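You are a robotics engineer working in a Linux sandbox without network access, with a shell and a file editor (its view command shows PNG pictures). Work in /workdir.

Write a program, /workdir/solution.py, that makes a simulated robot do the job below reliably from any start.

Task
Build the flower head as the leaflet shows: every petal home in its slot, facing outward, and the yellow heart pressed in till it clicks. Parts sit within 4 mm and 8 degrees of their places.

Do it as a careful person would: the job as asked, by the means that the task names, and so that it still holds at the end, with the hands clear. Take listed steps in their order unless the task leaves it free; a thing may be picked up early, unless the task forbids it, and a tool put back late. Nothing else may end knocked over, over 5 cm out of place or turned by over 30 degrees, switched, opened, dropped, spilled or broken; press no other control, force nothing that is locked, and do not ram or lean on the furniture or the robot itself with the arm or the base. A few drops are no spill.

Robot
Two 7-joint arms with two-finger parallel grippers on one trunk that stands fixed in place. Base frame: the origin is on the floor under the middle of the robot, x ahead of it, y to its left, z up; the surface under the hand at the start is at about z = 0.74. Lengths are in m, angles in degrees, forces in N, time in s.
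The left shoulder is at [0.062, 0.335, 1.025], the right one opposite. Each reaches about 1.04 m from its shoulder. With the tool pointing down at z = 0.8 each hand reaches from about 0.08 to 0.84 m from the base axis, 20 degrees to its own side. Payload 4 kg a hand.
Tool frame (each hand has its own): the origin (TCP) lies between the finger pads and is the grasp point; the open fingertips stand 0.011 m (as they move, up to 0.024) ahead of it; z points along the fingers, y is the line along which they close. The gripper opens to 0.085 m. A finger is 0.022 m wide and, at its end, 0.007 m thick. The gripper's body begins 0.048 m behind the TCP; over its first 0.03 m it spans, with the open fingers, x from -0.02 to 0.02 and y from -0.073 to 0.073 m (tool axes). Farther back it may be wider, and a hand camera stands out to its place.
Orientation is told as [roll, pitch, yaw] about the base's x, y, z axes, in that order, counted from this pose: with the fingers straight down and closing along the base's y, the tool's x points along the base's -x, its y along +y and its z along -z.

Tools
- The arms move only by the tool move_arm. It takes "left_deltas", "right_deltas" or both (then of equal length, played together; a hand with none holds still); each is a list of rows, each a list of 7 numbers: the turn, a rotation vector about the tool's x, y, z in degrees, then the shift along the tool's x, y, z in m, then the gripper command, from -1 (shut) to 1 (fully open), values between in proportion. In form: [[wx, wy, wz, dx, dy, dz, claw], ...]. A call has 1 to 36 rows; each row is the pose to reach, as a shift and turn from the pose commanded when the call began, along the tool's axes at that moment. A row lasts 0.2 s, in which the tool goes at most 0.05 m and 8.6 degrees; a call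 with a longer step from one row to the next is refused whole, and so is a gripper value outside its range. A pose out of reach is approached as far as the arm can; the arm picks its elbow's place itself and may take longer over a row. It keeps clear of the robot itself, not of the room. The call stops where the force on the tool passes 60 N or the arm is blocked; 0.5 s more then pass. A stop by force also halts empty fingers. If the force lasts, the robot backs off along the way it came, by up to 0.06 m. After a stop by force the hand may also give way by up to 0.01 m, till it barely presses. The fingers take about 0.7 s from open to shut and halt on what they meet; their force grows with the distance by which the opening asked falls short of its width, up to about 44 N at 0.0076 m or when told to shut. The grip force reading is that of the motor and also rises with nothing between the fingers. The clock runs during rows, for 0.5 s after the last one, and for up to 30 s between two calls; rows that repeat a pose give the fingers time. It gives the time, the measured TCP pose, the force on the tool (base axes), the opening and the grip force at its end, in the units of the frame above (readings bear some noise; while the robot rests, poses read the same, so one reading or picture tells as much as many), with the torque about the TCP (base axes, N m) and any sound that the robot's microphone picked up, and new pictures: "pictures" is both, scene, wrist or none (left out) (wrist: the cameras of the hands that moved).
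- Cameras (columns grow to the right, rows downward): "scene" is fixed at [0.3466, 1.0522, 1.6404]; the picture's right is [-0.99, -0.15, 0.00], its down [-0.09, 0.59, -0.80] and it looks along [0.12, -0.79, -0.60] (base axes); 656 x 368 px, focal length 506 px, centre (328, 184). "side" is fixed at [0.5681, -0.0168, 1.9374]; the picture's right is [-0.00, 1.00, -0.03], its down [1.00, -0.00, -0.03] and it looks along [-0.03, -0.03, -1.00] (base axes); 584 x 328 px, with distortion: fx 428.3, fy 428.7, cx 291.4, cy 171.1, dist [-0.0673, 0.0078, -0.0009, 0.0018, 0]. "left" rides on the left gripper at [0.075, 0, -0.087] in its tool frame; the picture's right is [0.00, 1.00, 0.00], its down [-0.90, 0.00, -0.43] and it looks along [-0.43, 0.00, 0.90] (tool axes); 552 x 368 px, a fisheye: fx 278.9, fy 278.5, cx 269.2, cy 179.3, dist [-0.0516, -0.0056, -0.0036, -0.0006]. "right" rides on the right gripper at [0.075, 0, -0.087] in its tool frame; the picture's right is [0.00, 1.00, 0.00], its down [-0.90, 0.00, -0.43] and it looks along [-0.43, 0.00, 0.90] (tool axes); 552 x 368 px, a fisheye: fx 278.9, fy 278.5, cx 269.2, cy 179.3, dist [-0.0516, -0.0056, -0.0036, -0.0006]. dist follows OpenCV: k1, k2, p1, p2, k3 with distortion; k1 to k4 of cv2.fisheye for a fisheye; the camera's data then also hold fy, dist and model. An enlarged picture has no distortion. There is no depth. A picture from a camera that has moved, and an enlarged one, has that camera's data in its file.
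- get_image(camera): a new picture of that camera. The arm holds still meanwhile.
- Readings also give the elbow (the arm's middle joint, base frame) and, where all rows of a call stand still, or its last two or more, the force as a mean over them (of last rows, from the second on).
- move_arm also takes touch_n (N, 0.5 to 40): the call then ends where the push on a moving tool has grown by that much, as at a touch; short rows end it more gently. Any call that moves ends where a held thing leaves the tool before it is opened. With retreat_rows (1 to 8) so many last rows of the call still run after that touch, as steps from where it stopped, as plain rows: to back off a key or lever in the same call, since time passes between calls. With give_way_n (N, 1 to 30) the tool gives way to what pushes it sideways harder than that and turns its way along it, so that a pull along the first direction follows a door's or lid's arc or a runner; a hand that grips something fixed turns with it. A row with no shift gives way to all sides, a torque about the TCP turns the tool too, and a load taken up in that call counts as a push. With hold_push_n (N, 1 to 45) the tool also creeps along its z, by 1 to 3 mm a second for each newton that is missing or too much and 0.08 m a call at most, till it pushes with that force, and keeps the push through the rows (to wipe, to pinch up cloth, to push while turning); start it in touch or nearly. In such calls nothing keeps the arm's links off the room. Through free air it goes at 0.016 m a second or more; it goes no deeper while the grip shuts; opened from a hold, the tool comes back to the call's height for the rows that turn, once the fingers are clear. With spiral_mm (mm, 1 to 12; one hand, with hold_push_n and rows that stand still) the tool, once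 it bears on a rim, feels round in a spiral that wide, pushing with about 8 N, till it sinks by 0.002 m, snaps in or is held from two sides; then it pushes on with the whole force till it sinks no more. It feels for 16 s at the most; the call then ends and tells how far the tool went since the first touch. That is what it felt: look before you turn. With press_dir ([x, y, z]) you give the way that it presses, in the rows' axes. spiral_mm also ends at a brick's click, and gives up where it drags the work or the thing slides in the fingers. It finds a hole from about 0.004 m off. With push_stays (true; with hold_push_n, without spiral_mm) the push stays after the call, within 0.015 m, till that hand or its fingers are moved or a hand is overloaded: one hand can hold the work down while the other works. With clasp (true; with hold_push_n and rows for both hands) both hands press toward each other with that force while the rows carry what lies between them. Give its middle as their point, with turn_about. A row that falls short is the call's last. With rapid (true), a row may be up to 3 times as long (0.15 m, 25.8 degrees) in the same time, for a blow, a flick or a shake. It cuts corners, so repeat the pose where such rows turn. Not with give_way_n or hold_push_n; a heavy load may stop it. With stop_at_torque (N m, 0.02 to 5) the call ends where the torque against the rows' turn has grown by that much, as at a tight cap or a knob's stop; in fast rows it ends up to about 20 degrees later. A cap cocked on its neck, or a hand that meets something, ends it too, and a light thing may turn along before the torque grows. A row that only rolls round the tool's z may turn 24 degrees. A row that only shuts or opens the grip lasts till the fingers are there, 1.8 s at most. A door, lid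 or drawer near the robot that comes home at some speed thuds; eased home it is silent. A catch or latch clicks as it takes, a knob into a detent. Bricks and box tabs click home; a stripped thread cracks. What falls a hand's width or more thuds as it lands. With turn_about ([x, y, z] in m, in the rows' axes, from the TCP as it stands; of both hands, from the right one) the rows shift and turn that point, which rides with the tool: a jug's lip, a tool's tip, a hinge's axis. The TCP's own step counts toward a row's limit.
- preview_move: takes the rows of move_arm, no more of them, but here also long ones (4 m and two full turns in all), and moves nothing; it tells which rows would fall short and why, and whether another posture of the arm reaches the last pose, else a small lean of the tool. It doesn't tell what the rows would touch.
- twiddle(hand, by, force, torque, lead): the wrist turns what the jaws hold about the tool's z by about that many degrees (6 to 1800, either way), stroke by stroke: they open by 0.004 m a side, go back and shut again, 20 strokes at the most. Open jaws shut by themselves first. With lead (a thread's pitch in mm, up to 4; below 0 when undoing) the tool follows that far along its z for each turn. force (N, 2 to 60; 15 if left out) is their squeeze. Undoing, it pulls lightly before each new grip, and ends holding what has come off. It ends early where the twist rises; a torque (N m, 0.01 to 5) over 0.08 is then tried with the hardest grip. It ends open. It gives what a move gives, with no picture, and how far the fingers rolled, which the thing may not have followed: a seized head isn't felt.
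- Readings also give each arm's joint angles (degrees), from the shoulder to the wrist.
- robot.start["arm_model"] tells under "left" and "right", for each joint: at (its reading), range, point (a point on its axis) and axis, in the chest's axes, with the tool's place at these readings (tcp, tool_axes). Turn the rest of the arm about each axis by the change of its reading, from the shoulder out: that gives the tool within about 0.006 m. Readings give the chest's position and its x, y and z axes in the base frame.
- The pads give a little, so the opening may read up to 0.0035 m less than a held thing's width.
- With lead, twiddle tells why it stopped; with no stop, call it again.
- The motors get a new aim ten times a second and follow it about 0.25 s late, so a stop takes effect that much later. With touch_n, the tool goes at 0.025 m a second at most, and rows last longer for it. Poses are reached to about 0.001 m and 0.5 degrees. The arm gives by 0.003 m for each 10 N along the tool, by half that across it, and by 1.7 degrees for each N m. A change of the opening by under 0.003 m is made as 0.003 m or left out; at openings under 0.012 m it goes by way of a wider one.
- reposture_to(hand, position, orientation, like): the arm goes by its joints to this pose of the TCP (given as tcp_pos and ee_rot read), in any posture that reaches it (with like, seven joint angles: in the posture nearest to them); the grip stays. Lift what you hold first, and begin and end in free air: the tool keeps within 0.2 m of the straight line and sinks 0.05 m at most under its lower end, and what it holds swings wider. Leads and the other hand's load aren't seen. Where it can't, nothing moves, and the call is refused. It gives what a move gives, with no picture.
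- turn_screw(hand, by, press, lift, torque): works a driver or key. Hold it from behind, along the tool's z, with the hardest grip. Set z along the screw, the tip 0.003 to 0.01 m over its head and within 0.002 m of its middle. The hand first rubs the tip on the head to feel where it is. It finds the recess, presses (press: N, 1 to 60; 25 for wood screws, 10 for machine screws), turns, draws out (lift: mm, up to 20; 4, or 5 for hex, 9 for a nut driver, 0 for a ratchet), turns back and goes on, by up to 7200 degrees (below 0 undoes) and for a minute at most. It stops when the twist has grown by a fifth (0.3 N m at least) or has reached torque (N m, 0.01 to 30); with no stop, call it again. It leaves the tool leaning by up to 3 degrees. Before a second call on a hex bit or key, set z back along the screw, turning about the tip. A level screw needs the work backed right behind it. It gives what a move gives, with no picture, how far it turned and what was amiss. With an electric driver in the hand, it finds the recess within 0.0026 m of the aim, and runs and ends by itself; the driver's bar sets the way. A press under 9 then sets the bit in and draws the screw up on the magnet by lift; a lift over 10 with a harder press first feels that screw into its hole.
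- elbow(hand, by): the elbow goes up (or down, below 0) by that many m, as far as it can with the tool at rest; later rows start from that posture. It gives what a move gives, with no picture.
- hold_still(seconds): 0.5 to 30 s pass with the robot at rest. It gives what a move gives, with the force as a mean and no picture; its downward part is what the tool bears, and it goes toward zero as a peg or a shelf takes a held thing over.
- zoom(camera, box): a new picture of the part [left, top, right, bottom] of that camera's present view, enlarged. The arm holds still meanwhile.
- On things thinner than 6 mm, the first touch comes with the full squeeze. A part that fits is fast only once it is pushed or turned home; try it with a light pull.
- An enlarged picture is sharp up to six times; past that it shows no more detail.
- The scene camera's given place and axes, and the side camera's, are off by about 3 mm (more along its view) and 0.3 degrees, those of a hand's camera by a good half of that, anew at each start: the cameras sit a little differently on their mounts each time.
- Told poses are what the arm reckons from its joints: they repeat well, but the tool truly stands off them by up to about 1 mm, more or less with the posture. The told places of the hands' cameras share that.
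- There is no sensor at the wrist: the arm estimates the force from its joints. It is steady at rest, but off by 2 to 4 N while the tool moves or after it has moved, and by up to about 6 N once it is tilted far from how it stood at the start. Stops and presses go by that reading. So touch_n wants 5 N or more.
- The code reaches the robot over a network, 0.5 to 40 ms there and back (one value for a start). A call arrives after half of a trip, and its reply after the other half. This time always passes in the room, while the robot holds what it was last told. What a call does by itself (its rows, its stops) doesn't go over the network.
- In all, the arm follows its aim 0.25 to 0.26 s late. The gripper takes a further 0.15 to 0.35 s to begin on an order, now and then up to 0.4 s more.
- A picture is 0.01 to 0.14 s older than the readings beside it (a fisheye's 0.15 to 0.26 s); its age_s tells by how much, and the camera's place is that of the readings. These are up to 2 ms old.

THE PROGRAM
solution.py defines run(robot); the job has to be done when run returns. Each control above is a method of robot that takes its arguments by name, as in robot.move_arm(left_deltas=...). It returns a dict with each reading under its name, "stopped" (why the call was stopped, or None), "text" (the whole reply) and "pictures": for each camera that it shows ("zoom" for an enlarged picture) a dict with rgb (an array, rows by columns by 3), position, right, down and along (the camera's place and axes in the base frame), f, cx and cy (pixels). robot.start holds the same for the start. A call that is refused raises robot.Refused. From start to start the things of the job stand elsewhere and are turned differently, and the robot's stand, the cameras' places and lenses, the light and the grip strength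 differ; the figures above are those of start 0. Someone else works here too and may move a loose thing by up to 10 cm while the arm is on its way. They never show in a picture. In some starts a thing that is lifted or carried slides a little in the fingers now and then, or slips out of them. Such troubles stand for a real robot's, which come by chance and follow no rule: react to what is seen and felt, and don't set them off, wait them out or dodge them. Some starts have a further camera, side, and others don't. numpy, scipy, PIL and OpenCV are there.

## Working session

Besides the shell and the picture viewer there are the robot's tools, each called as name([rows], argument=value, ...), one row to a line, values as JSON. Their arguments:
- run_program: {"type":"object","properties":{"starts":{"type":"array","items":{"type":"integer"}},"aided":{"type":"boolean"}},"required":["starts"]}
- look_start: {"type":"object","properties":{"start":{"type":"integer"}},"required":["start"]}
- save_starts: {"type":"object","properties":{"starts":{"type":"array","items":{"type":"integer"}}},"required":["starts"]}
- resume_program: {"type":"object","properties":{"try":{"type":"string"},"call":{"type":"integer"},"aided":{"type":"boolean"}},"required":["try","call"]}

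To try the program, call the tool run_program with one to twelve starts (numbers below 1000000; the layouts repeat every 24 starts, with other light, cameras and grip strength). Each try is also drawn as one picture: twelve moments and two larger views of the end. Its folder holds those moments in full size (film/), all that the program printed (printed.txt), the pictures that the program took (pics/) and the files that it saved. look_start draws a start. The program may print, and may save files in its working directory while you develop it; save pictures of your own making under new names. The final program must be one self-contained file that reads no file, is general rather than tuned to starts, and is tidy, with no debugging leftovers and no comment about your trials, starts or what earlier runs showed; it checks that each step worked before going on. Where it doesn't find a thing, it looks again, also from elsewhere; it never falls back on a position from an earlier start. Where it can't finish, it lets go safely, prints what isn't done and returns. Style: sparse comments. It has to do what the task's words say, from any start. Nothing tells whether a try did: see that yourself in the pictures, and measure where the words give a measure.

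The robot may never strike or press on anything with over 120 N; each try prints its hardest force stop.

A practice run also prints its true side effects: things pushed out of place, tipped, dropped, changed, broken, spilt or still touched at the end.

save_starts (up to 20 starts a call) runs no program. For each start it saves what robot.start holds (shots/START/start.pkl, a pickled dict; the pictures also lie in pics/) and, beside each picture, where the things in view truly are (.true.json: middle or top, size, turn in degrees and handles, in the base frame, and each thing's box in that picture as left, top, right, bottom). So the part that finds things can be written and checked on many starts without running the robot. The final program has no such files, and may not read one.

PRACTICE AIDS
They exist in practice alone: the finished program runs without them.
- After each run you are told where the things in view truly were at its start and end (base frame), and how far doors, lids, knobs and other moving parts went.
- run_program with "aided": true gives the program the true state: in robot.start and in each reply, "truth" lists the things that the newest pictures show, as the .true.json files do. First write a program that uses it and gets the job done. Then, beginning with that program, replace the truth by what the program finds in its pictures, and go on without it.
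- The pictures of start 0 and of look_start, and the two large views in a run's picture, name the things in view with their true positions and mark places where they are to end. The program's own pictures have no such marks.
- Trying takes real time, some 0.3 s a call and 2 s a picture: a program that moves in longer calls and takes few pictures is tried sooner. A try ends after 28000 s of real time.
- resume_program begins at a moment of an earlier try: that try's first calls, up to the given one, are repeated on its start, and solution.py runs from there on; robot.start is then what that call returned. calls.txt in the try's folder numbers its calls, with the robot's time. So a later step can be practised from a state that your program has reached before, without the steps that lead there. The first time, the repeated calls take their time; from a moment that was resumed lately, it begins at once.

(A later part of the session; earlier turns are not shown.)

run_program(starts=[1,2])

```text
start 1: the program ran to its end; ended at 1838 s after 821 calls; force stops 0; side effects: none; picture: runs/014_start1/film.png
truly, at the start (base frame, m): flower hub middle [0.468, 0.085, 0.792], turned -167.0 degrees; large flower petal middle [0.338, 0.51, 0.745], turned 5.0 degrees; large flower petal middle [0.46, 0.431, 0.774], turned -90.0 degrees; large flower petal middle [0.573, 0.431, 0.774], turned -90.0 degrees; large flower petal middle [0.347, 0.337, 0.774], turned -90.0 degrees; large flower petal middle [0.46, 0.337, 0.774], turned -90.0 degrees; large flower petal middle [0.573, 0.337, 0.774], turned -90.0 degrees; large flower petal middle [0.573, 0.243, 0.774], turned -90.0 degrees; medium flower petal middle [0.485, -0.16, 0.783], turned -90.0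 degrees; medium flower petal middle [0.485, -0.249, 0.783], turned -90.0 degrees; medium flower petal middle [0.485, -0.338, 0.783], turned -90.0 degrees; medium flower petal middle [0.585, -0.16, 0.783], turned -90.0 degrees; medium flower petal middle [0.788, -0.277, 0.742], turned -32.0 degrees; medium flower petal middle [0.585, -0.338, 0.783], turned -90.0 degrees; small flower petal middle [0.275, -0.394, 0.747], turned -101.0 degrees; small flower petal middle [0.267, -0.122, 0.747], turned -119.0 degrees
truly, at the end (base frame, m): flower hub middle [0.465, 0.084, 0.792], turned -166.0 degrees; large flower petal middle [0.441, 0.178, 0.833], turned 104.0 degrees; large flower petal middle [0.379, 0.039, 0.833], turned -153.0 degrees; large flower petal middle [0.377, 0.124, 0.833], turned 156.0 degrees; large flower petal middle [0.562, 0.086, 0.833], turned 1.0 degrees; large flower petal middle [0.524, 0.161, 0.833], turned 53.0 degrees; large flower petal middle [0.446, -0.012, 0.833], turned -102.0 degrees; large flower petal middle [0.527, 0.009, 0.833], turned -50.0 degrees; medium flower petal middle [0.517, 0.031, 0.849], turned -46.0 degrees; medium flower petal middle [0.445, 0.013, 0.849], turned -106.0 degrees; medium flower petal middle [0.394, 0.065, 0.849], turned -166.0 degrees; medium flower petal middle [0.414, 0.136, 0.849], turned 134.0 degrees; medium flower petal middle [0.536, 0.102, 0.849], turned 14.0 degrees; medium flower petal middle [0.485, 0.154, 0.849], turned 74.0 degrees; small flower petal middle [0.454, 0.128, 0.861], turned 104.0 degrees; small flower petal middle [0.267, -0.122, 0.747], turned -119.0 degrees
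0.   2.   0.2]
[693]     (1, 4) 3 0.96 [ 0.2  0.4 -0.   0.1  1.9  0.2]
[693] PICK right small petal False block 0 0 62 [7.5 0.  4.5] 2.4 True
[712] hover (0.3, 0.4) 0.93 54 [ 1.8 -0.   0.1  0.3 -0.2 -0.1]
[714] near True
[717] in [-0.1 -0.1  5.4] press [-0.3 -0.2 -0.4] [] False
[721]     (2, 3) 1 0.97 [-0.6  0.2  0.5 -0.   3.5  0.3]
[721] PICK left small petal False block 10 0 52 [6. 0. 3.] 3.2 True
[740] hover (0.3, 0.4) 0.94 112 [ 0.1 -0.  -1.   0.  -0.5  1.3]
[742] near True
[745] in [ 0.2 -0.1  4.5] press [ 0.3 -0.3 -0.6] [] False
[749]     (2, 1) 1 0.99 [-0.7  0.4  0.4  0.   2.5 -0.8]
[749] PICK right small petal False block 10 0 58 [6.  0.  4.5] 4.5 True
[768] hover (0.3, 0.4) 0.9 121 [ 2.   0.   0.  -0.2  0.1  0.1]
[770] near True
[773] in [0.4 0.3 6.3] press [ 0.3  0.6 -0.5] [] False
[777]     (2, 0) 1 0.57 [-3.1  2.7  5.   0.7 -2.6 -1.8]
[788]     (2, 0) 3 0.95 [0.1 0.4 0.4 0.  2.3 0.4]
[788] PICK right small petal False block 20 0 42 [6.  0.  1.5] 5.3 True
[819] laid [-1.   1.  -5.9  0.3 -2.1  0.3]
Traceback (most recent call last):
  File "solution.py", line 2057, in run
    _run(rec)
    ~~~~^^^^^
  File "solution.py", line 1971, in run
    job.work()
    ~~~~~~~~^^
  File "solution.py", line 1943, in work
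    if not self.step():
           ~~~~~~~~~^^
  File "solution.py", line 2037, in _saving_step
    return _step(self)
  File "solution.py", line 1929, in step
    self.deliver(holder)
    ~~~~~~~~~~~~^^^^^^^^
  File "solution.py", line 1831, in deliver
    if not self.inspect(arm, index, tool):
           ~~~~~~~~~~~~^^^^^^^^^^^^^^^^^^
  File "solution.py", line 1795, in inspect
    side = self.watch(arm, goal)
  File "solution.py", line 1749, in watch
    for view in self.pictures(watcher, [post], points, patient=False):
                ~~~~~~~~~~~~~^^^^^^^^^^^^^^^^^^^^^^^^^^^^^^^^^^^^^^^^
  File "solution.py", line 1617, in pictures
    self.travel(arm, pose, patient=patient, opening=OPEN)
    ~~~~~~~~~~~^^^^^^^^^^^^^^^^^^^^^^^^^^^^^^^^^^^^^^^^^^
  File "solution.py", line 1551, in travel
    work = [arm.body(arm.nearest(pose, postures[-1])) for pose in (goal, *then)]
            ~~~~~~~~^^^^^^^^^^^^^^^^^^^^^^^^^^^^^^^^^
  File "solution.py", line 1037, in body
    tool, balls = self.forward(joints)
                  ~~~~~~~~~~~~^^^^^^^^
  File "solution.py", line 990, in forward
    angles = joints * self.signs
             ~~~~~~~^~~~~~~~~~~~
TypeError: unsupported operand type(s) for *: 'NoneType' and 'int'

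cpu 220 calls 821 refused 0

start 2: the program ran to its end; ended at 1545 s after 724 calls; force stops 0; side effects: none; picture: runs/014_start2/film.png
truly, at the start (base frame, m): flower hub middle [0.402, 0.077, 0.792], turned 55.0 degrees; large flower petal middle [0.347, 0.381, 0.774], turned -90.0 degrees; large flower petal middle [0.46, 0.381, 0.774], turned -90.0 degrees; large flower petal middle [0.573, 0.381, 0.774], turned -90.0 degrees; large flower petal middle [0.347, 0.287, 0.774], turned -90.0 degrees; large flower petal middle [0.46, 0.287, 0.774], turned -90.0 degrees; large flower petal middle [0.744, 0.291, 0.744], turned -8.0 degrees; large flower petal middle [0.573, 0.193, 0.774], turned -90.0 degrees; medium flower petal middle [0.485, -0.21, 0.783], turned -90.0 degrees; medium flower petal middle [0.311, -0.098, 0.747], turned -22.0 degrees; medium flower petal middle [0.485, -0.388, 0.783], turned -90.0 degrees; medium flower petal middle [0.585, -0.21, 0.783], turned -90.0 degrees; medium flower petal middle [0.585, -0.299, 0.783], turned -90.0 degrees; medium flower petal middle [0.585, -0.388, 0.783], turned -90.0 degrees; small flower petal middle [0.419, -0.134, 0.751], turned -163.0 degrees; small flower petal middle [0.278, -0.241, 0.747], turned 131.0 degrees
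truly, at the end (base frame, m): flower hub middle [0.399, 0.08, 0.792], turned 56.0 degrees; large flower petal middle [0.492, 0.108, 0.833], turned 17.0 degrees; large flower petal middle [0.406, -0.017, 0.833], turned -86.0 degrees; large flower petal middle [0.351, 0.164, 0.833], turned 120.0 degrees; large flower petal middle [0.479, 0.025, 0.833], turned -34.0 degrees; large flower petal middle [0.435, 0.17, 0.833], turned 68.0 degrees; large flower petal middle [0.327, 0.014, 0.833], turned -137.0 degrees; large flower petal middle [0.303, 0.095, 0.833], turned 171.0 degrees; medium flower petal middle [0.431, 0.014, 0.849], turned -64.0 degrees; medium flower petal middle [0.472, 0.074, 0.849], turned -4.0 degrees; medium flower petal middle [0.358, 0.019, 0.849], turned -124.0 degrees; medium flower petal middle [0.326, 0.086, 0.849], turned 176.0 degrees; medium flower petal middle [0.367, 0.146, 0.849], turned 116.0 degrees; medium flower petal middle [0.44, 0.141, 0.849], turned 56.0 degrees; small flower petal middle [0.353, 0.079, 0.861], turned -178.0 degrees; small flower petal middle [0.436, 0.108, 0.861], turned 38.0 degrees
   (1, 2) 3 0.95 [ 0.5 -0.1  1.1  0.2  2.   0.4]
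[664]     (1, 1) 3 0.95 [ 0.4  0.   0.9 -0.2  2.1  0.3]
[664]     (2, 0) 3 0.99 [-0.3  0.2  1.4 -0.4  2.7 -0. ]
[664]     (2, 3) 3 0.96 [-0.2 -0.2  1.4  0.   3.   0.9]
[664]     (2, 2) 3 0.97 [ 0.1 -0.   1.2 -0.   3.   0.7]
[664]     (2, 4) 3 0.94 [-0.6 -0.1  1.6  0.1  2.8  0.6]
[664]     (2, 1) 3 0.96 [-0.1  0.4  1.2  0.1  2.9  0.2]
[664] PICK right heart False head 75 0 6 [-9.   0.  -1.5] 5.5 False
[692] laid [ 0.5  0.1 -0.9 -0.4  0.1  0.1]
[692] PICK right heart False head 20 0 61 [ 0.   0.  -1.5] 1.9 True
[711] hover (0.3, 1.5) 0.91 156 [ 0.6 -0.3  1.1 -0.3 -0.3 -0. ]
[713] near True
[716] 0]]
heard: snap
stopped in row 14 (right hand): the force on the tool changed by as much as was asked; the commanded pose now lies on the row's line, as far along as the tool got
[716] in [-0.3 -0.1  5.2] press [-0.9 -0.  -0.4] ['heard'] False
[720]     (3, 0) 1 0.37 [-0.9  0.2  0.4 -0.3  1.2 18.4]
Traceback (most recent call last):
  File "solution.py", line 2057, in run
    _run(rec)
    ~~~~^^^^^
  File "solution.py", line 1971, in run
    job.work()
    ~~~~~~~~^^
  File "solution.py", line 1943, in work
    if not self.step():
           ~~~~~~~~~^^
  File "solution.py", line 2037, in _saving_step
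    return _step(self)
  File "solution.py", line 1929, in step
    self.deliver(holder)
    ~~~~~~~~~~~~^^^^^^^^
  File "solution.py", line 1844, in deliver
    self.confirm(arm, [(kind, index)], [self.look(arm, world.seated[kind, index].cloud)])
    ~~~~~~~~~~~~^^^^^^^^^^^^^^^^^^^^^^^^^^^^^^^^^^^^^^^^^^^^^^^^^^^^^^^^^^^^^^^^^^^^^^^^^
  File "solution.py", line 1883, in confirm
    closer = self.close_ups(arm, world.seated[slot])
  File "solution.py", line 1629, in close_ups
    views += self.pictures(arm, [pose], points)
             ~~~~~~~~~~~~~^^^^^^^^^^^^^^^^^^^^^
  File "solution.py", line 1617, in pictures
    self.travel(arm, pose, patient=patient, opening=OPEN)
    ~~~~~~~~~~~^^^^^^^^^^^^^^^^^^^^^^^^^^^^^^^^^^^^^^^^^^
  File "solution.py", line 1551, in travel
    work = [arm.body(arm.nearest(pose, postures[-1])) for pose in (goal, *then)]
            ~~~~~~~~^^^^^^^^^^^^^^^^^^^^^^^^^^^^^^^^^
  File "solution.py", line 1037, in body
    tool, balls = self.forward(joints)
                  ~~~~~~~~~~~~^^^^^^^^
  File "solution.py", line 990, in forward
    angles = joints * self.signs
             ~~~~~~~^~~~~~~~~~~~
TypeError: unsupported operand type(s) for *: 'NoneType' and 'int'

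cpu 157 calls 724 refused 1
```

```bash
cd /workdir; cat runs/014_start1/printed.txt | cut -c1-150 | head -190
```

```text
[61] found Counter({0: 7, 1: 6, 2: 5, 3: 1}) [(3, [397.0, 229.0, 769.0]), (0, [352.0, 516.0, 753.0]), (1, [801.0, -285.0, 756.0]), (2, [425.0, -355.0,
[61] PICK left heart False head 90 0 10 [ 0.  0. -3.] 2.7 False
[89] laid [ 0.3  1.8 -0.5 -1.   0.   0.2]
[89] PICK left small petal False block 75 0 13 [0.  0.  1.5] 6.6 False
[117] laid [ 1.5 -0.1 -1.  -0.2 -2.3  0.6]
[117] PICK left small petal False block 75 0 7 [0.  0.  1.5] 6.8 False
[145] laid [ 2.2  0.5 -0.9 -0.1 -2.2  0.3]
[145] PICK left large petal False block -10 0 42 [7.5 0.  1.5] 2.1 True
[162] hover (0.3, 0.4) 0.92 80 [ 0.9 -0.1  0.5 -0.3 -0.2 -0.1]
[164] near True
[167] in [0.3 0.3 5.1] press [ 0.3  0.  -0.3] [] False
[171]     (0, 0) 1 0.92 [-0.3  0.2  0.4  0.1  2.3  0.2]
[171] PICK right large petal True block -10 0 11 [7.5 0.  1.5] 2.3 True
[173] Setback: no way for the right hand.
[213] found Counter({0: 6, 1: 6, 2: 5, 3: 1}) [(3, [369.0, -88.0, 772.0]), (1, [800.0, -284.0, 757.0]), (2, [271.0, -411.0, 752.0]), (2, [424.0, -355.
[213] PICK left large petal True block -10 4 12 [7.5 0.  1.5] 3.7 True
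[230] hover (0.3, 0.4) 0.95 98 [-0.5 -0.   1.2  0.8  0.2  0.2]
[232] near True
[235] in [ 0.3 -0.3  5.2] press [-0.  -0.3 -0.1] [] False
[239]     (0, 5) 1 0.93 [0.1 0.  0.2 0.1 2.1 0.1]
[239] PICK left large petal True block -10 0 12 [6.  0.  1.5] 2.3 True
[254] hover (0.3, 0.4) 1.0 86 [-0.   0.   0.4  1.6 -0.5 -0. ]
[256] near True
[259] in [ 0.8 -0.4  4.9] press [ 1.  -0.6 -0.2] [] False
[263]     (0, 6) 1 0.87 [-0.5 -0.2  1.6 -0.4  3.6 -0.1]
[263] PICK left large petal True block -10 0 12 [7.5 0.  1.5] 1.6 True
[278] hover (0.3, 0.4) 0.95 105 [ 1.  -0.   0.7 -0.6  0.9 -0.5]
[280] near True
[283] in [ 0.1 -0.4  5.5] press [ 0.3 -0.3 -0.5] [] False
[287]     (0, 2) 1 0.92 [-0.2  0.5  0.7  0.3  2.7  0.3]
[287] PICK left large petal True block -10 0 12 [6.  0.  1.5] 2.3 True
[302] hover (0.3, 0.4) 0.93 89 [-0.3  0.   0.7  1.   0.2  0.2]
[304] near True
[307] in [ 0.5 -0.5  4.7] press [ 0.5 -0.7 -0.7] [] False
[311]     (0, 3) 1 0.96 [ 0.3  0.3 -0.5  0.2  2.   0.2]
[311] PICK left large petal True block -10 0 12 [7.5 0.  1.5] 1.6 True
[328] hover (0.3, 0.4) 0.96 93 [ 0.5 -0.   0.6  0.2 -0.   0. ]
[330] near True
[333] in [0.2 0.1 4.6] press [ 0.2 -0.1 -0.2] [] False
[337]     (0, 1) 1 0.93 [-0.4  0.3  0.   0.1  2.2  0.1]
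[337] PICK left large petal True block -10 0 12 [7.5 0.  1.5] 1.7 True
[352] hover (0.3, 0.4) 1.0 76 [0.3 0.1 0.8 0.5 0.2 0.1]
[354] near True
[357] in [ 0.1 -0.4  5.3] press [ 0.2 -0.3 -0.6] [] False
[361]     (0, 4) 1 0.95 [ 0.5 -0.3 -0.6  0.2  1.9  0. ]
[370]     (0, 0) 3 0.96 [ 0.3  0.2 -0.5  0.2  2.1  0.2]
[370]     (0, 5) 3 0.94 [ 0.4  0.2 -0.4  0.3  2.2  0.2]
[370]     (0, 6) 3 0.95 [ 0.4  0.2 -0.5  0.3  2.   0.3]
[370]     (0, 2) 3 0.92 [ 0.2  0.2 -0.3  0.2  2.2  0.2]
[370]     (0, 3) 3 0.94 [ 0.4  0.4 -0.6  0.4  2.2  0.3]
[370]     (0, 1) 3 0.92 [ 0.2 -0.1 -0.3  0.3  2.2  0.4]
[370]     (0, 4) 3 0.93 [ 0.5 -0.2 -0.6  0.3  2.1  0.3]
[370] PICK right medium petal True block -10 0 12 [7.5 0.  1.5] 2.1 True
[389] hover (0.3, 0.4) 0.85 74 [ 0.1 -0.   0.4 -0.  -0.2 -0.1]
[389] hover (0.3, 0.4) 0.85 74 [ 0.1  0.   0.4 -0.  -0.2 -0.1]
[389] hover (0.3, 0.4) 0.85 74 [ 0.1 -0.   0.4 -0.  -0.2 -0.1]
[389] hover (0.3, 0.4) 0.4 72 [-1.6  0.   0.   0.2 -9.6 -0. ]
[391] near True
[394] in [-0.1  0.3  4.2] press [-0.2  0.5 -0.1] [] False
[398]     (1, 3) 1 0.93 [-0.3  0.8  0.3  0.5  2.7  0.3]
[398] PICK right medium petal True block -10 0 12 [7.5 0.  1.5] 2.1 True
[413] hover (0.3, 0.4) 1.0 49 [-2.5 -0.1  0.9 -0.6  0.9  0.2]
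[415] near True
[418] in [0.7 2.2 6. ] press [0.6 2.4 0.4] [] False
[422]     (1, 2) 1 0.96 [ 0.7 -0.7 -0.1 -0.3  2.2 -0.2]
[422] PICK right medium petal True block -10 0 12 [7.5 0.  1.5] 2.1 True
[439] hover (0.3, 0.4) 0.92 80 [ 1.4 -0.  -0.   0.3 -0.1 -0.3]
[441] near True
[444] in [-0.6 -0.   5. ] press [-0.8 -0.3  0. ] [] False
[448]     (1, 1) 1 0.87 [-0.2  0.   0.2  0.2  2.5  0.6]
[448] PICK right medium petal True block -10 0 12 [7.5 0.  1.5] 2.1 True
[465] hover (0.3, 0.4) 0.95 109 [ 0.8  0.  -0.2 -0.4  0.5  0.1]
[467] near True
[470] in [-0.   0.2  5.2] press [-0.1  0.2 -0.1] [] False
[474]     (1, 0) 1 0.96 [ 0.5 -0.3  0.3  0.3  1.8  0.3]
[474] PICK right medium petal True block 0 0 2 [7.5 0.  0. ] 2.4 True
[486] Setback: a part slipped out of the fingers.
[527] found Counter({2: 5, 1: 2, 3: 1}) [(3, [369.0, -88.0, 771.0]), (1, [799.0, -284.0, 758.0]), (1, [624.0, -283.0, 769.0]), (2, [424.0, -355.0, 761
[527] PICK right medium petal False block 45 0 12 [-7.5  0.   7.5] 4.8 False
[555] laid [ 1.4  0.5  1.6  0.  -0.2  0.4]
[555] PICK left medium petal False block 0 0 47 [7.5 0.  0. ] 3.1 True
[574] hover (0.3, 0.4) 0.96 70 [-1.1  0.1  0.2  0.4  0.2  0.4]
[576] near True
[579] in [ 0.2 -0.9  5.7] press [ 0.4 -0.9 -0.4] [] False
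[583]     (1, 5) 1 0.93 [-0.3  0.3  0.3  0.4  2.4  0.3]
[583] PICK right medium petal False block 45 4 5 [-7.5  0.   7.5] 6.3 False
[585] Setback: no way for the right hand.
[625] found Counter({2: 5, 3: 1, 1: 1}) [(3, [369.0, -88.0, 772.0]), (1, [802.0, -285.0, 755.0]), (2, [322.0, -328.0, 760.0]), (2, [425.0, -355.0, 760
[625] PICK right medium petal False block 60 8 15 [-7.5  0.   7.5] 8.3 False
[656] laid [ 0.9  0.   0.8  1.5 -0.2 -1. ]
[656] PICK left medium petal False block 0 0 47 [7.5 0.  0. ] 3.6 True
[675] hover (0.3, 0.4) 0.91 147 [ 3.3  0.1 -4.8 -0.9  0.5 -0.9]
[677] near True
[680] in [ 0.3 -0.7  4.7] press [ 0.2 -0.8 -0.4] [] False
[684]     (1, 4) 1 0.96 [-0.2 -0.3  0.7  0.3  2.8  0.3]
[693]     (0, 0) 3 0.99 [ 0.4  0.1 -0.6  0.1  2.1  0.3]
[693]     (0, 5) 3 0.92 [ 0.4  0.1 -0.2  0.3  2.2  0.3]
[693]     (0, 6) 3 1.0 [ 0.4  0.1 -0.5  0.   2.   0.2]
[693]     (0, 2) 3 0.94 [ 0.4  0.3 -0.7  0.5  2.   0.3]
[693]     (0, 3) 3 0.93 [ 0.4  0.4 -0.6  0.5  2.2  0.2]
[693]     (0, 1) 3 0.95 [ 0.3 -0.1 -0.4  0.2  2.3  0.3]
[693]     (0, 4) 3 0.91 [ 0.4 -0.1 -0.3  0.3  2.1  0.3]
[693]     (1, 3) 3 0.96 [ 0.3  0.3 -0.1  0.3  1.8  0.2]
[693]     (1, 2) 3 0.94 [ 0.2 -0.1 -0.2  0.3  2.   0.2]
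[693]     (1, 1) 3 0.97 [ 0.2  0.1  0.  -0.   2.2  0.2]
[693]     (1, 0) 3 0.95 [ 0.3 -0.2 -0.1  0.   2.1  0.3]
[693]     (1, 5) 3 0.93 [ 0.3  0.2 -0.1 -0.   2.   0.2]
[693]     (1, 4) 3 0.96 [ 0.2  0.4 -0.   0.1  1.9  0.2]
[693] PICK right small petal False block 0 0 62 [7.5 0.  4.5] 2.4 True
[712] hover (0.3, 0.4) 0.93 54 [ 1.8 -0.   0.1  0.3 -0.2 -0.1]
[714] near True
[717] in [-0.1 -0.1  5.4] press [-0.3 -0.2 -0.4] [] False
[721]     (2, 3) 1 0.97 [-0.6  0.2  0.5 -0.   3.5  0.3]
[721] PICK left small petal False block 10 0 52 [6. 0. 3.] 3.2 True
[740] hover (0.3, 0.4) 0.94 112 [ 0.1 -0.  -1.   0.  -0.5  1.3]
[742] near True
[745] in [ 0.2 -0.1  4.5] press [ 0.3 -0.3 -0.6] [] False
[749]     (2, 1) 1 0.99 [-0.7  0.4  0.4  0.   2.5 -0.8]
[749] PICK right small petal False block 10 0 58 [6.  0.  4.5] 4.5 True
[768] hover (0.3, 0.4) 0.9 121 [ 2.   0.   0.  -0.2  0.1  0.1]
[770] near True
[773] in [0.4 0.3 6.3] press [ 0.3  0.6 -0.5] [] False
[777]     (2, 0) 1 0.57 [-3.1  2.7  5.   0.7 -2.6 -1.8]
[788]     (2, 0) 3 0.95 [0.1 0.4 0.4 0.  2.3 0.4]
[788] PICK right small petal False block 20 0 42 [6.  0.  1.5] 5.3 True
[819] laid [-1.   1.  -5.9  0.3 -2.1  0.3]
Traceback (most recent call last):
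  File "solution.py", line 2057, in run
    _run(rec)
    ~~~~^^^^^
  File "solution.py", line 1971, in run
    job.work()
    ~~~~~~~~^^
  File "solution.py", line 1943, in work
    if not self.step():
           ~~~~~~~~~^^
  File "solution.py", line 2037, in _saving_step
    return _step(self)
  File "solution.py", line 1929, in step
    self.deliver(holder)
    ~~~~~~~~~~~~^^^^^^^^
  File "solution.py", line 1831, in deliver
    if not self.inspect(arm, index, tool):
           ~~~~~~~~~~~~^^^^^^^^^^^^^^^^^^
  File "solution.py", line 1795, in inspect
    side = self.watch(arm, goal)
  File "solution.py", line 1749, in watch
    for view in self.pictures(watcher, [post], points, patient=False):
                ~~~~~~~~~~~~~^^^^^^^^^^^^^^^^^^^^^^^^^^^^^^^^^^^^^^^^
  File "solution.py", line 1617, in pictures
    self.travel(arm, pose, patient=patient, opening=OPEN)
    ~~~~~~~~~~~^^^^^^^^^^^^^^^^^^^^^^^^^^^^^^^^^^^^^^^^^^
  File "solution.py", line 1551, in travel
    work = [arm.body(arm.nearest(pose, postures[-1])) for pose in (goal, *then)]
            ~~~~~~~~^^^^^^^^^^^^^^^^^^^^^^^^^^^^^^^^^
  File "solution.py", line 1037, in body
    tool, balls = self.forward(joints)
                  ~~~~~~~~~~~~^^^^^^^^
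  File "solution.py", line 990, in forward
    angles = joints * self.signs
             ~~~~~~~^~~~~~~~~~~~
TypeError: unsupported operand type(s) for *: 'NoneType' and 'int'

cpu 220 calls 821 refused 0
```

View /workdir/runs/014_start2/film.png

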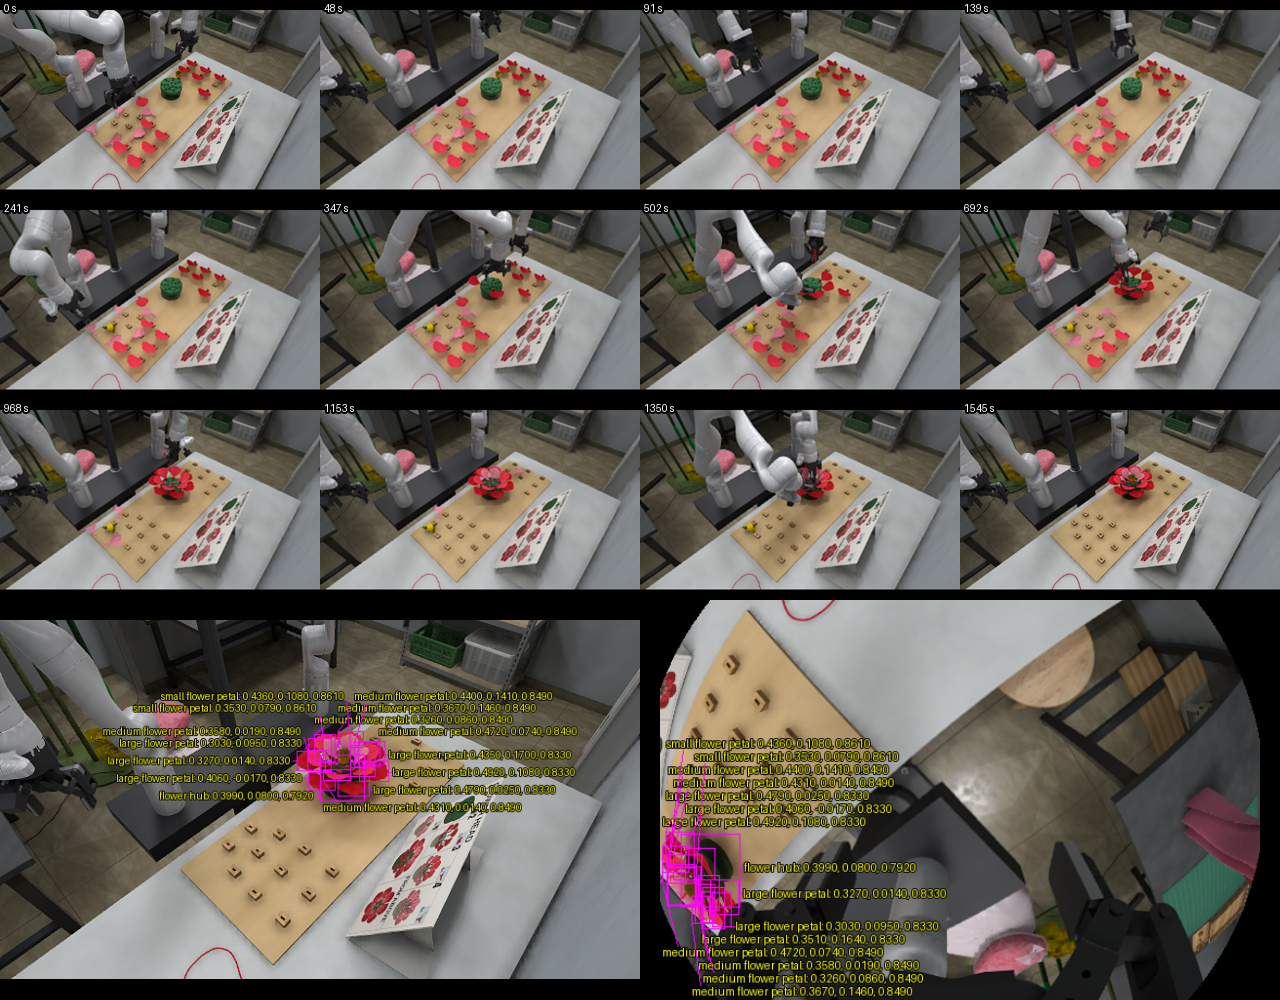

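```bash
cd /workdir && cat showlog.py pics.py; python3 showlog.py 014_start1 170 174;  python3 showlog.py 014_start1 474 487; python3 showlog.py 014_start1 583 586; python3 diag.py 014_start2 692-720 3; grep -v "^\[[0-9]*\]     (" runs/014_start2/printed.txt | grep -v near | cut -c1-130 | head -90
```

```text
from dev import *
L=load_log(f'runs/{sys.argv[1]}/log.pkl');a,b=int(sys.argv[2]),int(sys.argv[3])
for n,(name,kw,r) in list(enumerate(L))[a:b]:
    h=kw.get('hand') or kw.get('camera') or ('left' if 'left_deltas' in kw else 'right')
    if isinstance(r,str): print(n,name,h,'REFUSED',r[:150]);continue
    if name in('zoom','get_image'): print(n,name,h);continue
    o={k:v for k,v in kw.items() if k in('touch_n','hold_push_n','spiral_mm')}
    rows=kw.get(h+'_deltas');d=f"{len(rows)}r {np.round(np.array(rows[-1][3:6])*1000,1)} g{(rows[-1][6]+1)*42.5:.0f}" if rows else ''
    ex=r['text'].split('chest axes')[-1].split('\n')[1:]
    print(n,name[:4],h[0],d,o or '',np.round(np.array(r[h+'_tcp_pos'])*1000,1),r[h+'_ee_rot'],'F',r[h+'_ft_force'],'w',r[h+'_grip_width'],(r['stopped'] or '')[:90],ex or '',[ (k,r[k]) for k in r if k not in L[0][2] and 'mean force' not in k and 'allow' not in k] or '')
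"""pics.py run n,n,n [cols] [scale]"""
from dev import *
L=load_log(f'runs/{sys.argv[1]}/log.pkl');ims=[]
for n in map(int,sys.argv[2].split(',')):
    im=list(unpack(L[n][2])['pictures'].values())[0]['rgb'][...,::-1].copy();cv2.putText(im,str(n),(4,20),0,.7,(255,255,255),2);ims.append(im)
mont(ims,int(sys.argv[3]) if len(sys.argv)>3 else 3,'v/a.png',float(sys.argv[4]) if len(sys.argv)>4 else 1)
170 move l 1r [0. 0. 0.] g85  [455.2 142.6 946. ] [0.5, 10.4, 103.7] F [0.6, -2.6, 1.0] w 0.0853   
171 zoom left
172 repo l   [ 250.1  559.8 1079.9] [0.2, 0.1, -139.8] F [1.8, -1.7, 1.2] w 0.0853   
173 move l 2r [0. 0. 0.] g85  [ 250.3  559.8 1080. ] [0.2, 0.1, -139.8] F [1.8, -1.7, 1.3] w 0.0853   
474 zoom right
475 repo r   [ 585.1 -300.2  930.6] [-0.2, 2.1, -90.3] F [-1.4, 3.1, 1.3] w 0.0853   
476 move r 3r [-1.7  0.2 44.7] g85  [ 584.6 -300.5  884.6] [-0.3, 2.1, -90.3] F [-0.9, 2.5, 1.2] w 0.0853   
477 move r 3r [-1.1  0.1 30.8] g85  [ 584.1 -300.3  854.4] [-0.2, 2.1, -90.3] F [-1.8, 2.1, -0.5] w 0.0853   
478 zoom right
479 move r 1r [-0.  0.  0.] g29  [ 584.1 -300.3  854.5] [-0.2, 2.1, -90.3] F [-1.8, 2.2, -0.4] w 0.0288   
480 move r 2r [-1.4  1.1 15.3] g29  [ 585.6 -300.8  838.9] [0.1, 2.4, -89.8] F [-0.3, 2.7, 0.0] w 0.0288   
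481 move r 8r [ 0.  0. 40.] g29 {'touch_n': 9} [ 585.6 -299.4  798.9] [0.1, 2.4, -89.8] F [-1.9, 2.1, 1.7] w 0.0288   
482 move r 1r [0. 0. 0.] g0  [ 585.5 -299.4  798.8] [0.1, 2.4, -89.8] F [-2.1, 2.0, 1.9] w 0.013   
483 move r 4r [  1.   0. -22.] g0  [ 585.5 -299.   821.1] [0.1, 2.4, -89.8] F [-2.1, 4.2, 0.8] w 0.013   
484 move r 5r [  3.    0.1 -63.8] g0  [ 585.8 -299.4  885.8] [0.1, 2.4, -89.8] F [-0.6, 2.8, 0.3] w 0.013   
485 move r 2r [  2.1   0.1 -45. ] g0  [ 585.5 -299.4  930.8] [0.1, 2.4, -89.8] F [-2.1, 3.2, -0.2] w 0.013   
486 repo r   [ 592.  -184.   944.7] [0.3, 2.0, -60.1] F [-2.6, 6.7, 0.5] w 0.0 stopped (right hand): the held thing left the tool; the commanded pose is now the measured ['heard: thud', 'stopped (right hand): the held thing left the tool; the commanded pose is now the measured one'] [('heard', 'thud'), ('stopped (right hand)', 'the held thing left the tool; the commanded pose is now the measured one')]
583 zoom left
584 repo l   [ 250.   560.1 1079.8] [0.1, -0.1, -139.8] F [2.0, -0.5, 1.8] w 0.085   
585 move l 2r [0. 0. 0.] g85  [ 250.1  560.1 1079.9] [0.0, -0.1, -139.8] F [1.9, -0.6, 1.8] w 0.085   
PICK right heart False head 20 0 61 [ 0.   0.  -1.5] 1.9 True
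696 kind 3 views [696] sup 0.96 n 71 delta [ 0.1 -0.4 -0.4  0.1  0.1  0.3] sd [0.7 1.  0.8 0.4 2.5 0.5]
708 kind -1 views [708] sup 0.94 n 17 delta [-1.3  0.9 -0.  -0.  -0.  -0.3] sd [0.8 0.8 0.3 0.1 0.1 0.6]
711 kind -1 views [711] sup 0.00 n 0 delta [ 0.  0.  0. -0.  0.  0.] sd [2.  2.  2.  0.1 0.1 0.3]
711 kind 3 views [708, 711] sup 0.91 n 156 delta [ 0.6 -0.3  1.1 -0.3 -0.3 -0. ] sd [0.6 0.2 0.7 0.2 0.3 0.7]
hover (0.3, 1.5) 0.91 156 [ 0.6 -0.3  1.1 -0.3 -0.3 -0. ]
713 kind -1 views [713] sup 0.69 n 16 delta [ 0.8 -0.4 -0.   0.   0.   0. ] sd [1.  0.7 0.3 0.1 0.1 2. ]
near True
0]]
heard: snap
stopped in row 14 (right hand): the force on the tool changed by as much as was asked; the commanded pose now lies on the row's line, as far along as the tool got
in [-0.271 -0.126  5.154] press [-0.871 -0.026 -0.446] ['heard'] False
720 kind 3 views [720] sup 0.78 n 50 delta [-0.9  0.2  0.4 -0.5  1.2 -0.2] sd [1.6 0.9 1.5 1.3 2.6 2.6]
    (3, 0) 1 0.37 [-0.9  0.2  0.4 -0.3  1.2 18.4]
[60] found Counter({0: 7, 1: 6, 2: 5, 3: 1}) [(0, [760.0, 289.0, 754.0]), (1, [327.0, -104.0, 760.0]), (2, [477.0, -265.0, 769.0])
[60] PICK right heart True head 0 0 4 [ 0.   0.  -1.5] 6.3 False
[90] laid [ 3.1 12.8 16.4 -4.   0.   0.7]
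[90] PICK left large petal False block 40 0 6 [-7.5  0.   1.5] 2.8 True
[107] hover (0.3, 0.4) 0.92 116 [-0.1  0.1 -0.6  0.5  0.1 -0.2]
[112] in [0.2 0.4 5.7] press [ 0.4  0.4 -0.1] [] False
[116] PICK right large petal True block -10 0 11 [6.  0.  1.5] 2.4 True
[135] hover (0.3, 0.4) 0.92 91 [-0.3 -0.   1.4 -0.3  0.9  0.3]
[140] in [-0.2 -0.1  5. ] press [-0.2  0.1  0. ] [] False
[144] PICK left large petal True block 0 0 1 [ 7.5  0.  -1.5] 2.9 True
[163] hover (0.3, 0.4) 0.91 113 [0.2 0.  0.9 0.6 0.3 0.5]
[168] in [0.2 0.5 5.5] press [ 0.6  0.2 -0.4] [] False
[172] PICK left large petal True block -10 0 12 [7.5 0.  1.5] 2.3 True
[187] hover (0.3, 0.4) 1.0 96 [ 0.3  0.1  2.1  0.7  0.4 -0. ]
[192] in [0.2 0.1 5.2] press [ 0.4  0.3 -0.2] [] False
[196] PICK left large petal True block -10 0 11 [7.5 0.  1.5] 1.8 True
[211] hover (0.3, 0.4) 0.96 110 [ 0.7  0.   0.8 -0.1  0.5  0.3]
[216] in [ 0.5 -0.1  5.3] press [ 0.6 -0.3 -0.1] [] False
[220] PICK left large petal True block -10 0 12 [7.5 0.  1.5] 1.9 True
[235] hover (0.3, 0.4) 0.9 104 [-0.2 -0.   0.7  0.1  0.8 -0.5]
[240] in [0.1 0.5 4.9] press [ 0.1  0.1 -0.2] [] False
[244] PICK left large petal True block -10 0 12 [7.5 0.  1.5] 1.7 True
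[261] hover (0.3, 0.4) 0.99 102 [-0.2 -0.   0.4 -0.2  0.7 -0.3]
[266] in [-0.  -0.4  5.6] press [-0.2 -0.1 -0.5] [] False
[279] PICK right medium petal False block -10 4 52 [7.5 0.  1.5] 3.7 True
[299] hover (0.3, 0.4) 0.95 116 [ 0.9  0.1  0.8 -0.5 -0.2  0.4]
[304] in [ 0.2 -0.1  4.7] press [ 0.1 -0.1 -0.6] [] False
[308] PICK right medium petal True block -10 0 12 [7.5 0.  1.5] 2.1 True
[323] hover (0.3, 0.4) 0.79 73 [-0.6  0.   0.9  0.6 -0.3  0.1]
[323] hover (0.3, 0.4) 0.79 73 [-0.6  0.   0.8  0.6 -0.4  0.1]
[323] hover (0.3, 0.4) 0.79 73 [-0.6  0.   0.8  0.6 -0.3  0.1]
[323] hover (0.3, 0.4) 0.8 75 [-0.6  0.   0.8  0.6 -0.2  0.1]
[328] in [-0.1  0.1  4.4] press [-0.3  0.  -0.3] [] False
[332] PICK right medium petal True block -10 0 12 [7.5 0.  1.5] 2.1 True
[349] hover (0.3, 0.4) 0.94 69 [ 0.9  0.1  1.2 -0.2  0.7  0.2]
[354] in [ 0.  -0.2  5. ] press [0.1 0.1 0.1] [] False
[358] PICK right medium petal True block -10 0 12 [7.5 0.  1.5] 2.1 True
[373] hover (0.3, 0.4) 0.88 135 [ 1.  -0.   2.1 -0.6  0.7  0.7]
[373] hover (0.3, 0.4) 0.89 134 [ 1.  -0.   2.  -0.6  0.7  0.7]
[373] hover (0.3, 0.4) 0.88 135 [ 1.  -0.   2.1 -0.6  0.7  0.6]
[373] hover (0.3, 0.4) 0.89 134 [ 1.  -0.   2.1 -0.6  0.7  0.7]
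[378] in [-0.5 -0.2  5.2] press [-0.4 -0.2  1.3] [] False
[382] PICK right medium petal True block -10 0 12 [7.5 0.  1.5] 2.1 True
[399] hover (0.3, 0.4) 0.94 121 [ 1.3 -0.   0.7 -0.4  0.2 -0.2]
[404] in [0.1 0.1 4. ] press [-0.1  0.5 -0.3] [] False
[408] PICK right medium petal True block -10 0 12 [7.5 0.  1.5] 2.6 True
[425] hover (0.3, 0.4) 0.91 127 [ 0.5  0.   1.4 -0.1 -0.1  0.6]
[430] in [ 0.  -0.6  5.1] press [ 0.3 -0.5 -0.6] [] False
[443] PICK right small petal False block 0 0 53 [7.5 0.  4.5] 1.9 True
[460] hover (0.3, 0.4) 0.93 46 [-0.9  0.  -0.4 -0.1 -0.4 -0.3]
[465] in [-0.4 -0.3  5.4] press [-0.3 -0.2 -0.1] [] False
[469] PICK left small petal False block 10 0 52 [6. 0. 3.] 3.1 True
[488] hover (0.3, 0.4) 0.84 116 [ 1.  -0.  -1.2  0.1 -0.5 -0.6]
[488] hover (0.3, 0.4) 0.86 115 [ 1.   0.  -1.3  0.1 -0.5 -0.6]
[488] hover (0.3, 0.4) 0.84 116 [ 1.  -0.  -1.3  0.1 -0.5 -0.6]
[488] hover (0.3, 0.4) 0.9 106 [ 1.1  0.  -1.   0.  -0.2 -0.2]
[493] in [-0.4  0.1  5.4] press [-0.3  0.3 -0.2] [] False
[497] PICK right small petal False block 10 0 56 [7.5 0.  0. ] 6.9 True
[516] hover (0.3, 0.4) 0.85 117 [ 1.1 -0.  -1.1 -0.2 -0.4 -0.3]
[516] hover (0.3, 0.4) 0.85 117 [ 1.1 -0.  -1.2 -0.3 -0.4 -0.3]
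[516] hover (0.3, 0.4) 0.85 117 [ 1.1 -0.  -1.2 -0.2 -0.4 -0.3]
[516] hover (0.3, 0.4) 0.85 117 [ 1.1 -0.  -1.2 -0.3 -0.4 -0.3]
[521] in [0.  0.1 5. ] press [ 0.5  0.  -0.6] [] False
[525] PICK right small petal False block 90 0 17 [0. 0. 3.] 5.9 False
[552] laid [ 1.5 -0.9  0.2  0.1 -2.3  0.1]
[552] PICK left small petal False block 10 0 52 [6.  0.  4.5] 4.1 True
[573] hover (0.3, 1.5) 0.93 121 [-0.5 -0.  -1.6  0.3  0.1  0.4]
[578] in [0.3 0.1 6.9] press [0.3 0.5 0.2] [] False
[591] PICK left small petal False block 75 0 8 [0.  0.  1.5] 6.2 False
[620] laid [ 2.   0.4  1.2  0.5 -2.3 -0.1]
[620] PICK left small petal False block 10 0 52 [6.  0.  4.5] 4.1 True
[637] hover (0.3, 1.5) 0.95 63 [ 0.2 -0.  -1.1  0.6  0.1  0.5]
[642] in [-0.3  0.2  7.2] press [-0.1  0.   0.4] [] False
[664] PICK right heart False head 75 0 6 [-9.   0.  -1.5] 5.5 False
[692] laid [ 0.5  0.1 -0.9 -0.4  0.1  0.1]
[692] PICK right heart False head 20 0 61 [ 0.   0.  -1.5] 1.9 True
[711] hover (0.3, 1.5) 0.91 156 [ 0.6 -0.3  1.1 -0.3 -0.3 -0. ]
[716] 0]]
heard: snap
stopped in row 14 (right hand): the force on the tool changed by as much as was asked; the commanded pose now lies on the row's li
[716] in [-0.3 -0.1  5.2] press [-0.9 -0.  -0.4] ['heard'] False
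Traceback (most recent call last):
  File "solution.py", line 2057, in run
    _run(rec)
    ~~~~^^^^^
  File "solution.py", line 1971, in run
    job.work()
    ~~~~~~~~^^
  File "solution.py", line 1943, in work
    if not self.step():Traceback (most recent call last):
  File "/workdir/diag.py", line 28, in <module>
    try: J.work()
         ~~~~~~^^
  File "/workdir/core.py", line 1943, in work
    if not self.step():
           ~~~~~~~~~^^
  File "/workdir/core.py", line 1929, in step
    self.deliver(holder)
    ~~~~~~~~~~~~^^^^^^^^
  File "/workdir/core.py", line 1844, in deliver
    self.confirm(arm, [(kind, index)], [self.look(arm, world.seated[kind, index].cloud)])
    ~~~~~~~~~~~~^^^^^^^^^^^^^^^^^^^^^^^^^^^^^^^^^^^^^^^^^^^^^^^^^^^^^^^^^^^^^^^^^^^^^^^^^
  File "/workdir/core.py", line 1883, in confirm
    closer = self.close_ups(arm, world.seated[slot])
  File "/workdir/core.py", line 1629, in close_ups
    views += self.pictures(arm, [pose], points)
             ~~~~~~~~~~~~~^^^^^^^^^^^^^^^^^^^^^
  File "/workdir/core.py", line 1617, in pictures
    self.travel(arm, pose, patient=patient, opening=OPEN)
    ~~~~~~~~~~~^^^^^^^^^^^^^^^^^^^^^^^^^^^^^^^^^^^^^^^^^^
  File "/workdir/core.py", line 1551, in travel
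    work = [arm.body(arm.nearest(pose, postures[-1])) for pose in (goal, *then)]
            ~~~~~~~~^^^^^^^^^^^^^^^^^^^^^^^^^^^^^^^^^
  File "/workdir/core.py", line 1037, in body
    tool, balls = self.forward(joints)
                  ~~~~~~~~~~~~^^^^^^^^
  File "/workdir/core.py", line 990, in forward
    angles = joints * self.signs
             ~~~~~~~^~~~~~~~~~~~
TypeError: unsupported operand type(s) for *: 'NoneType' and 'int'
```

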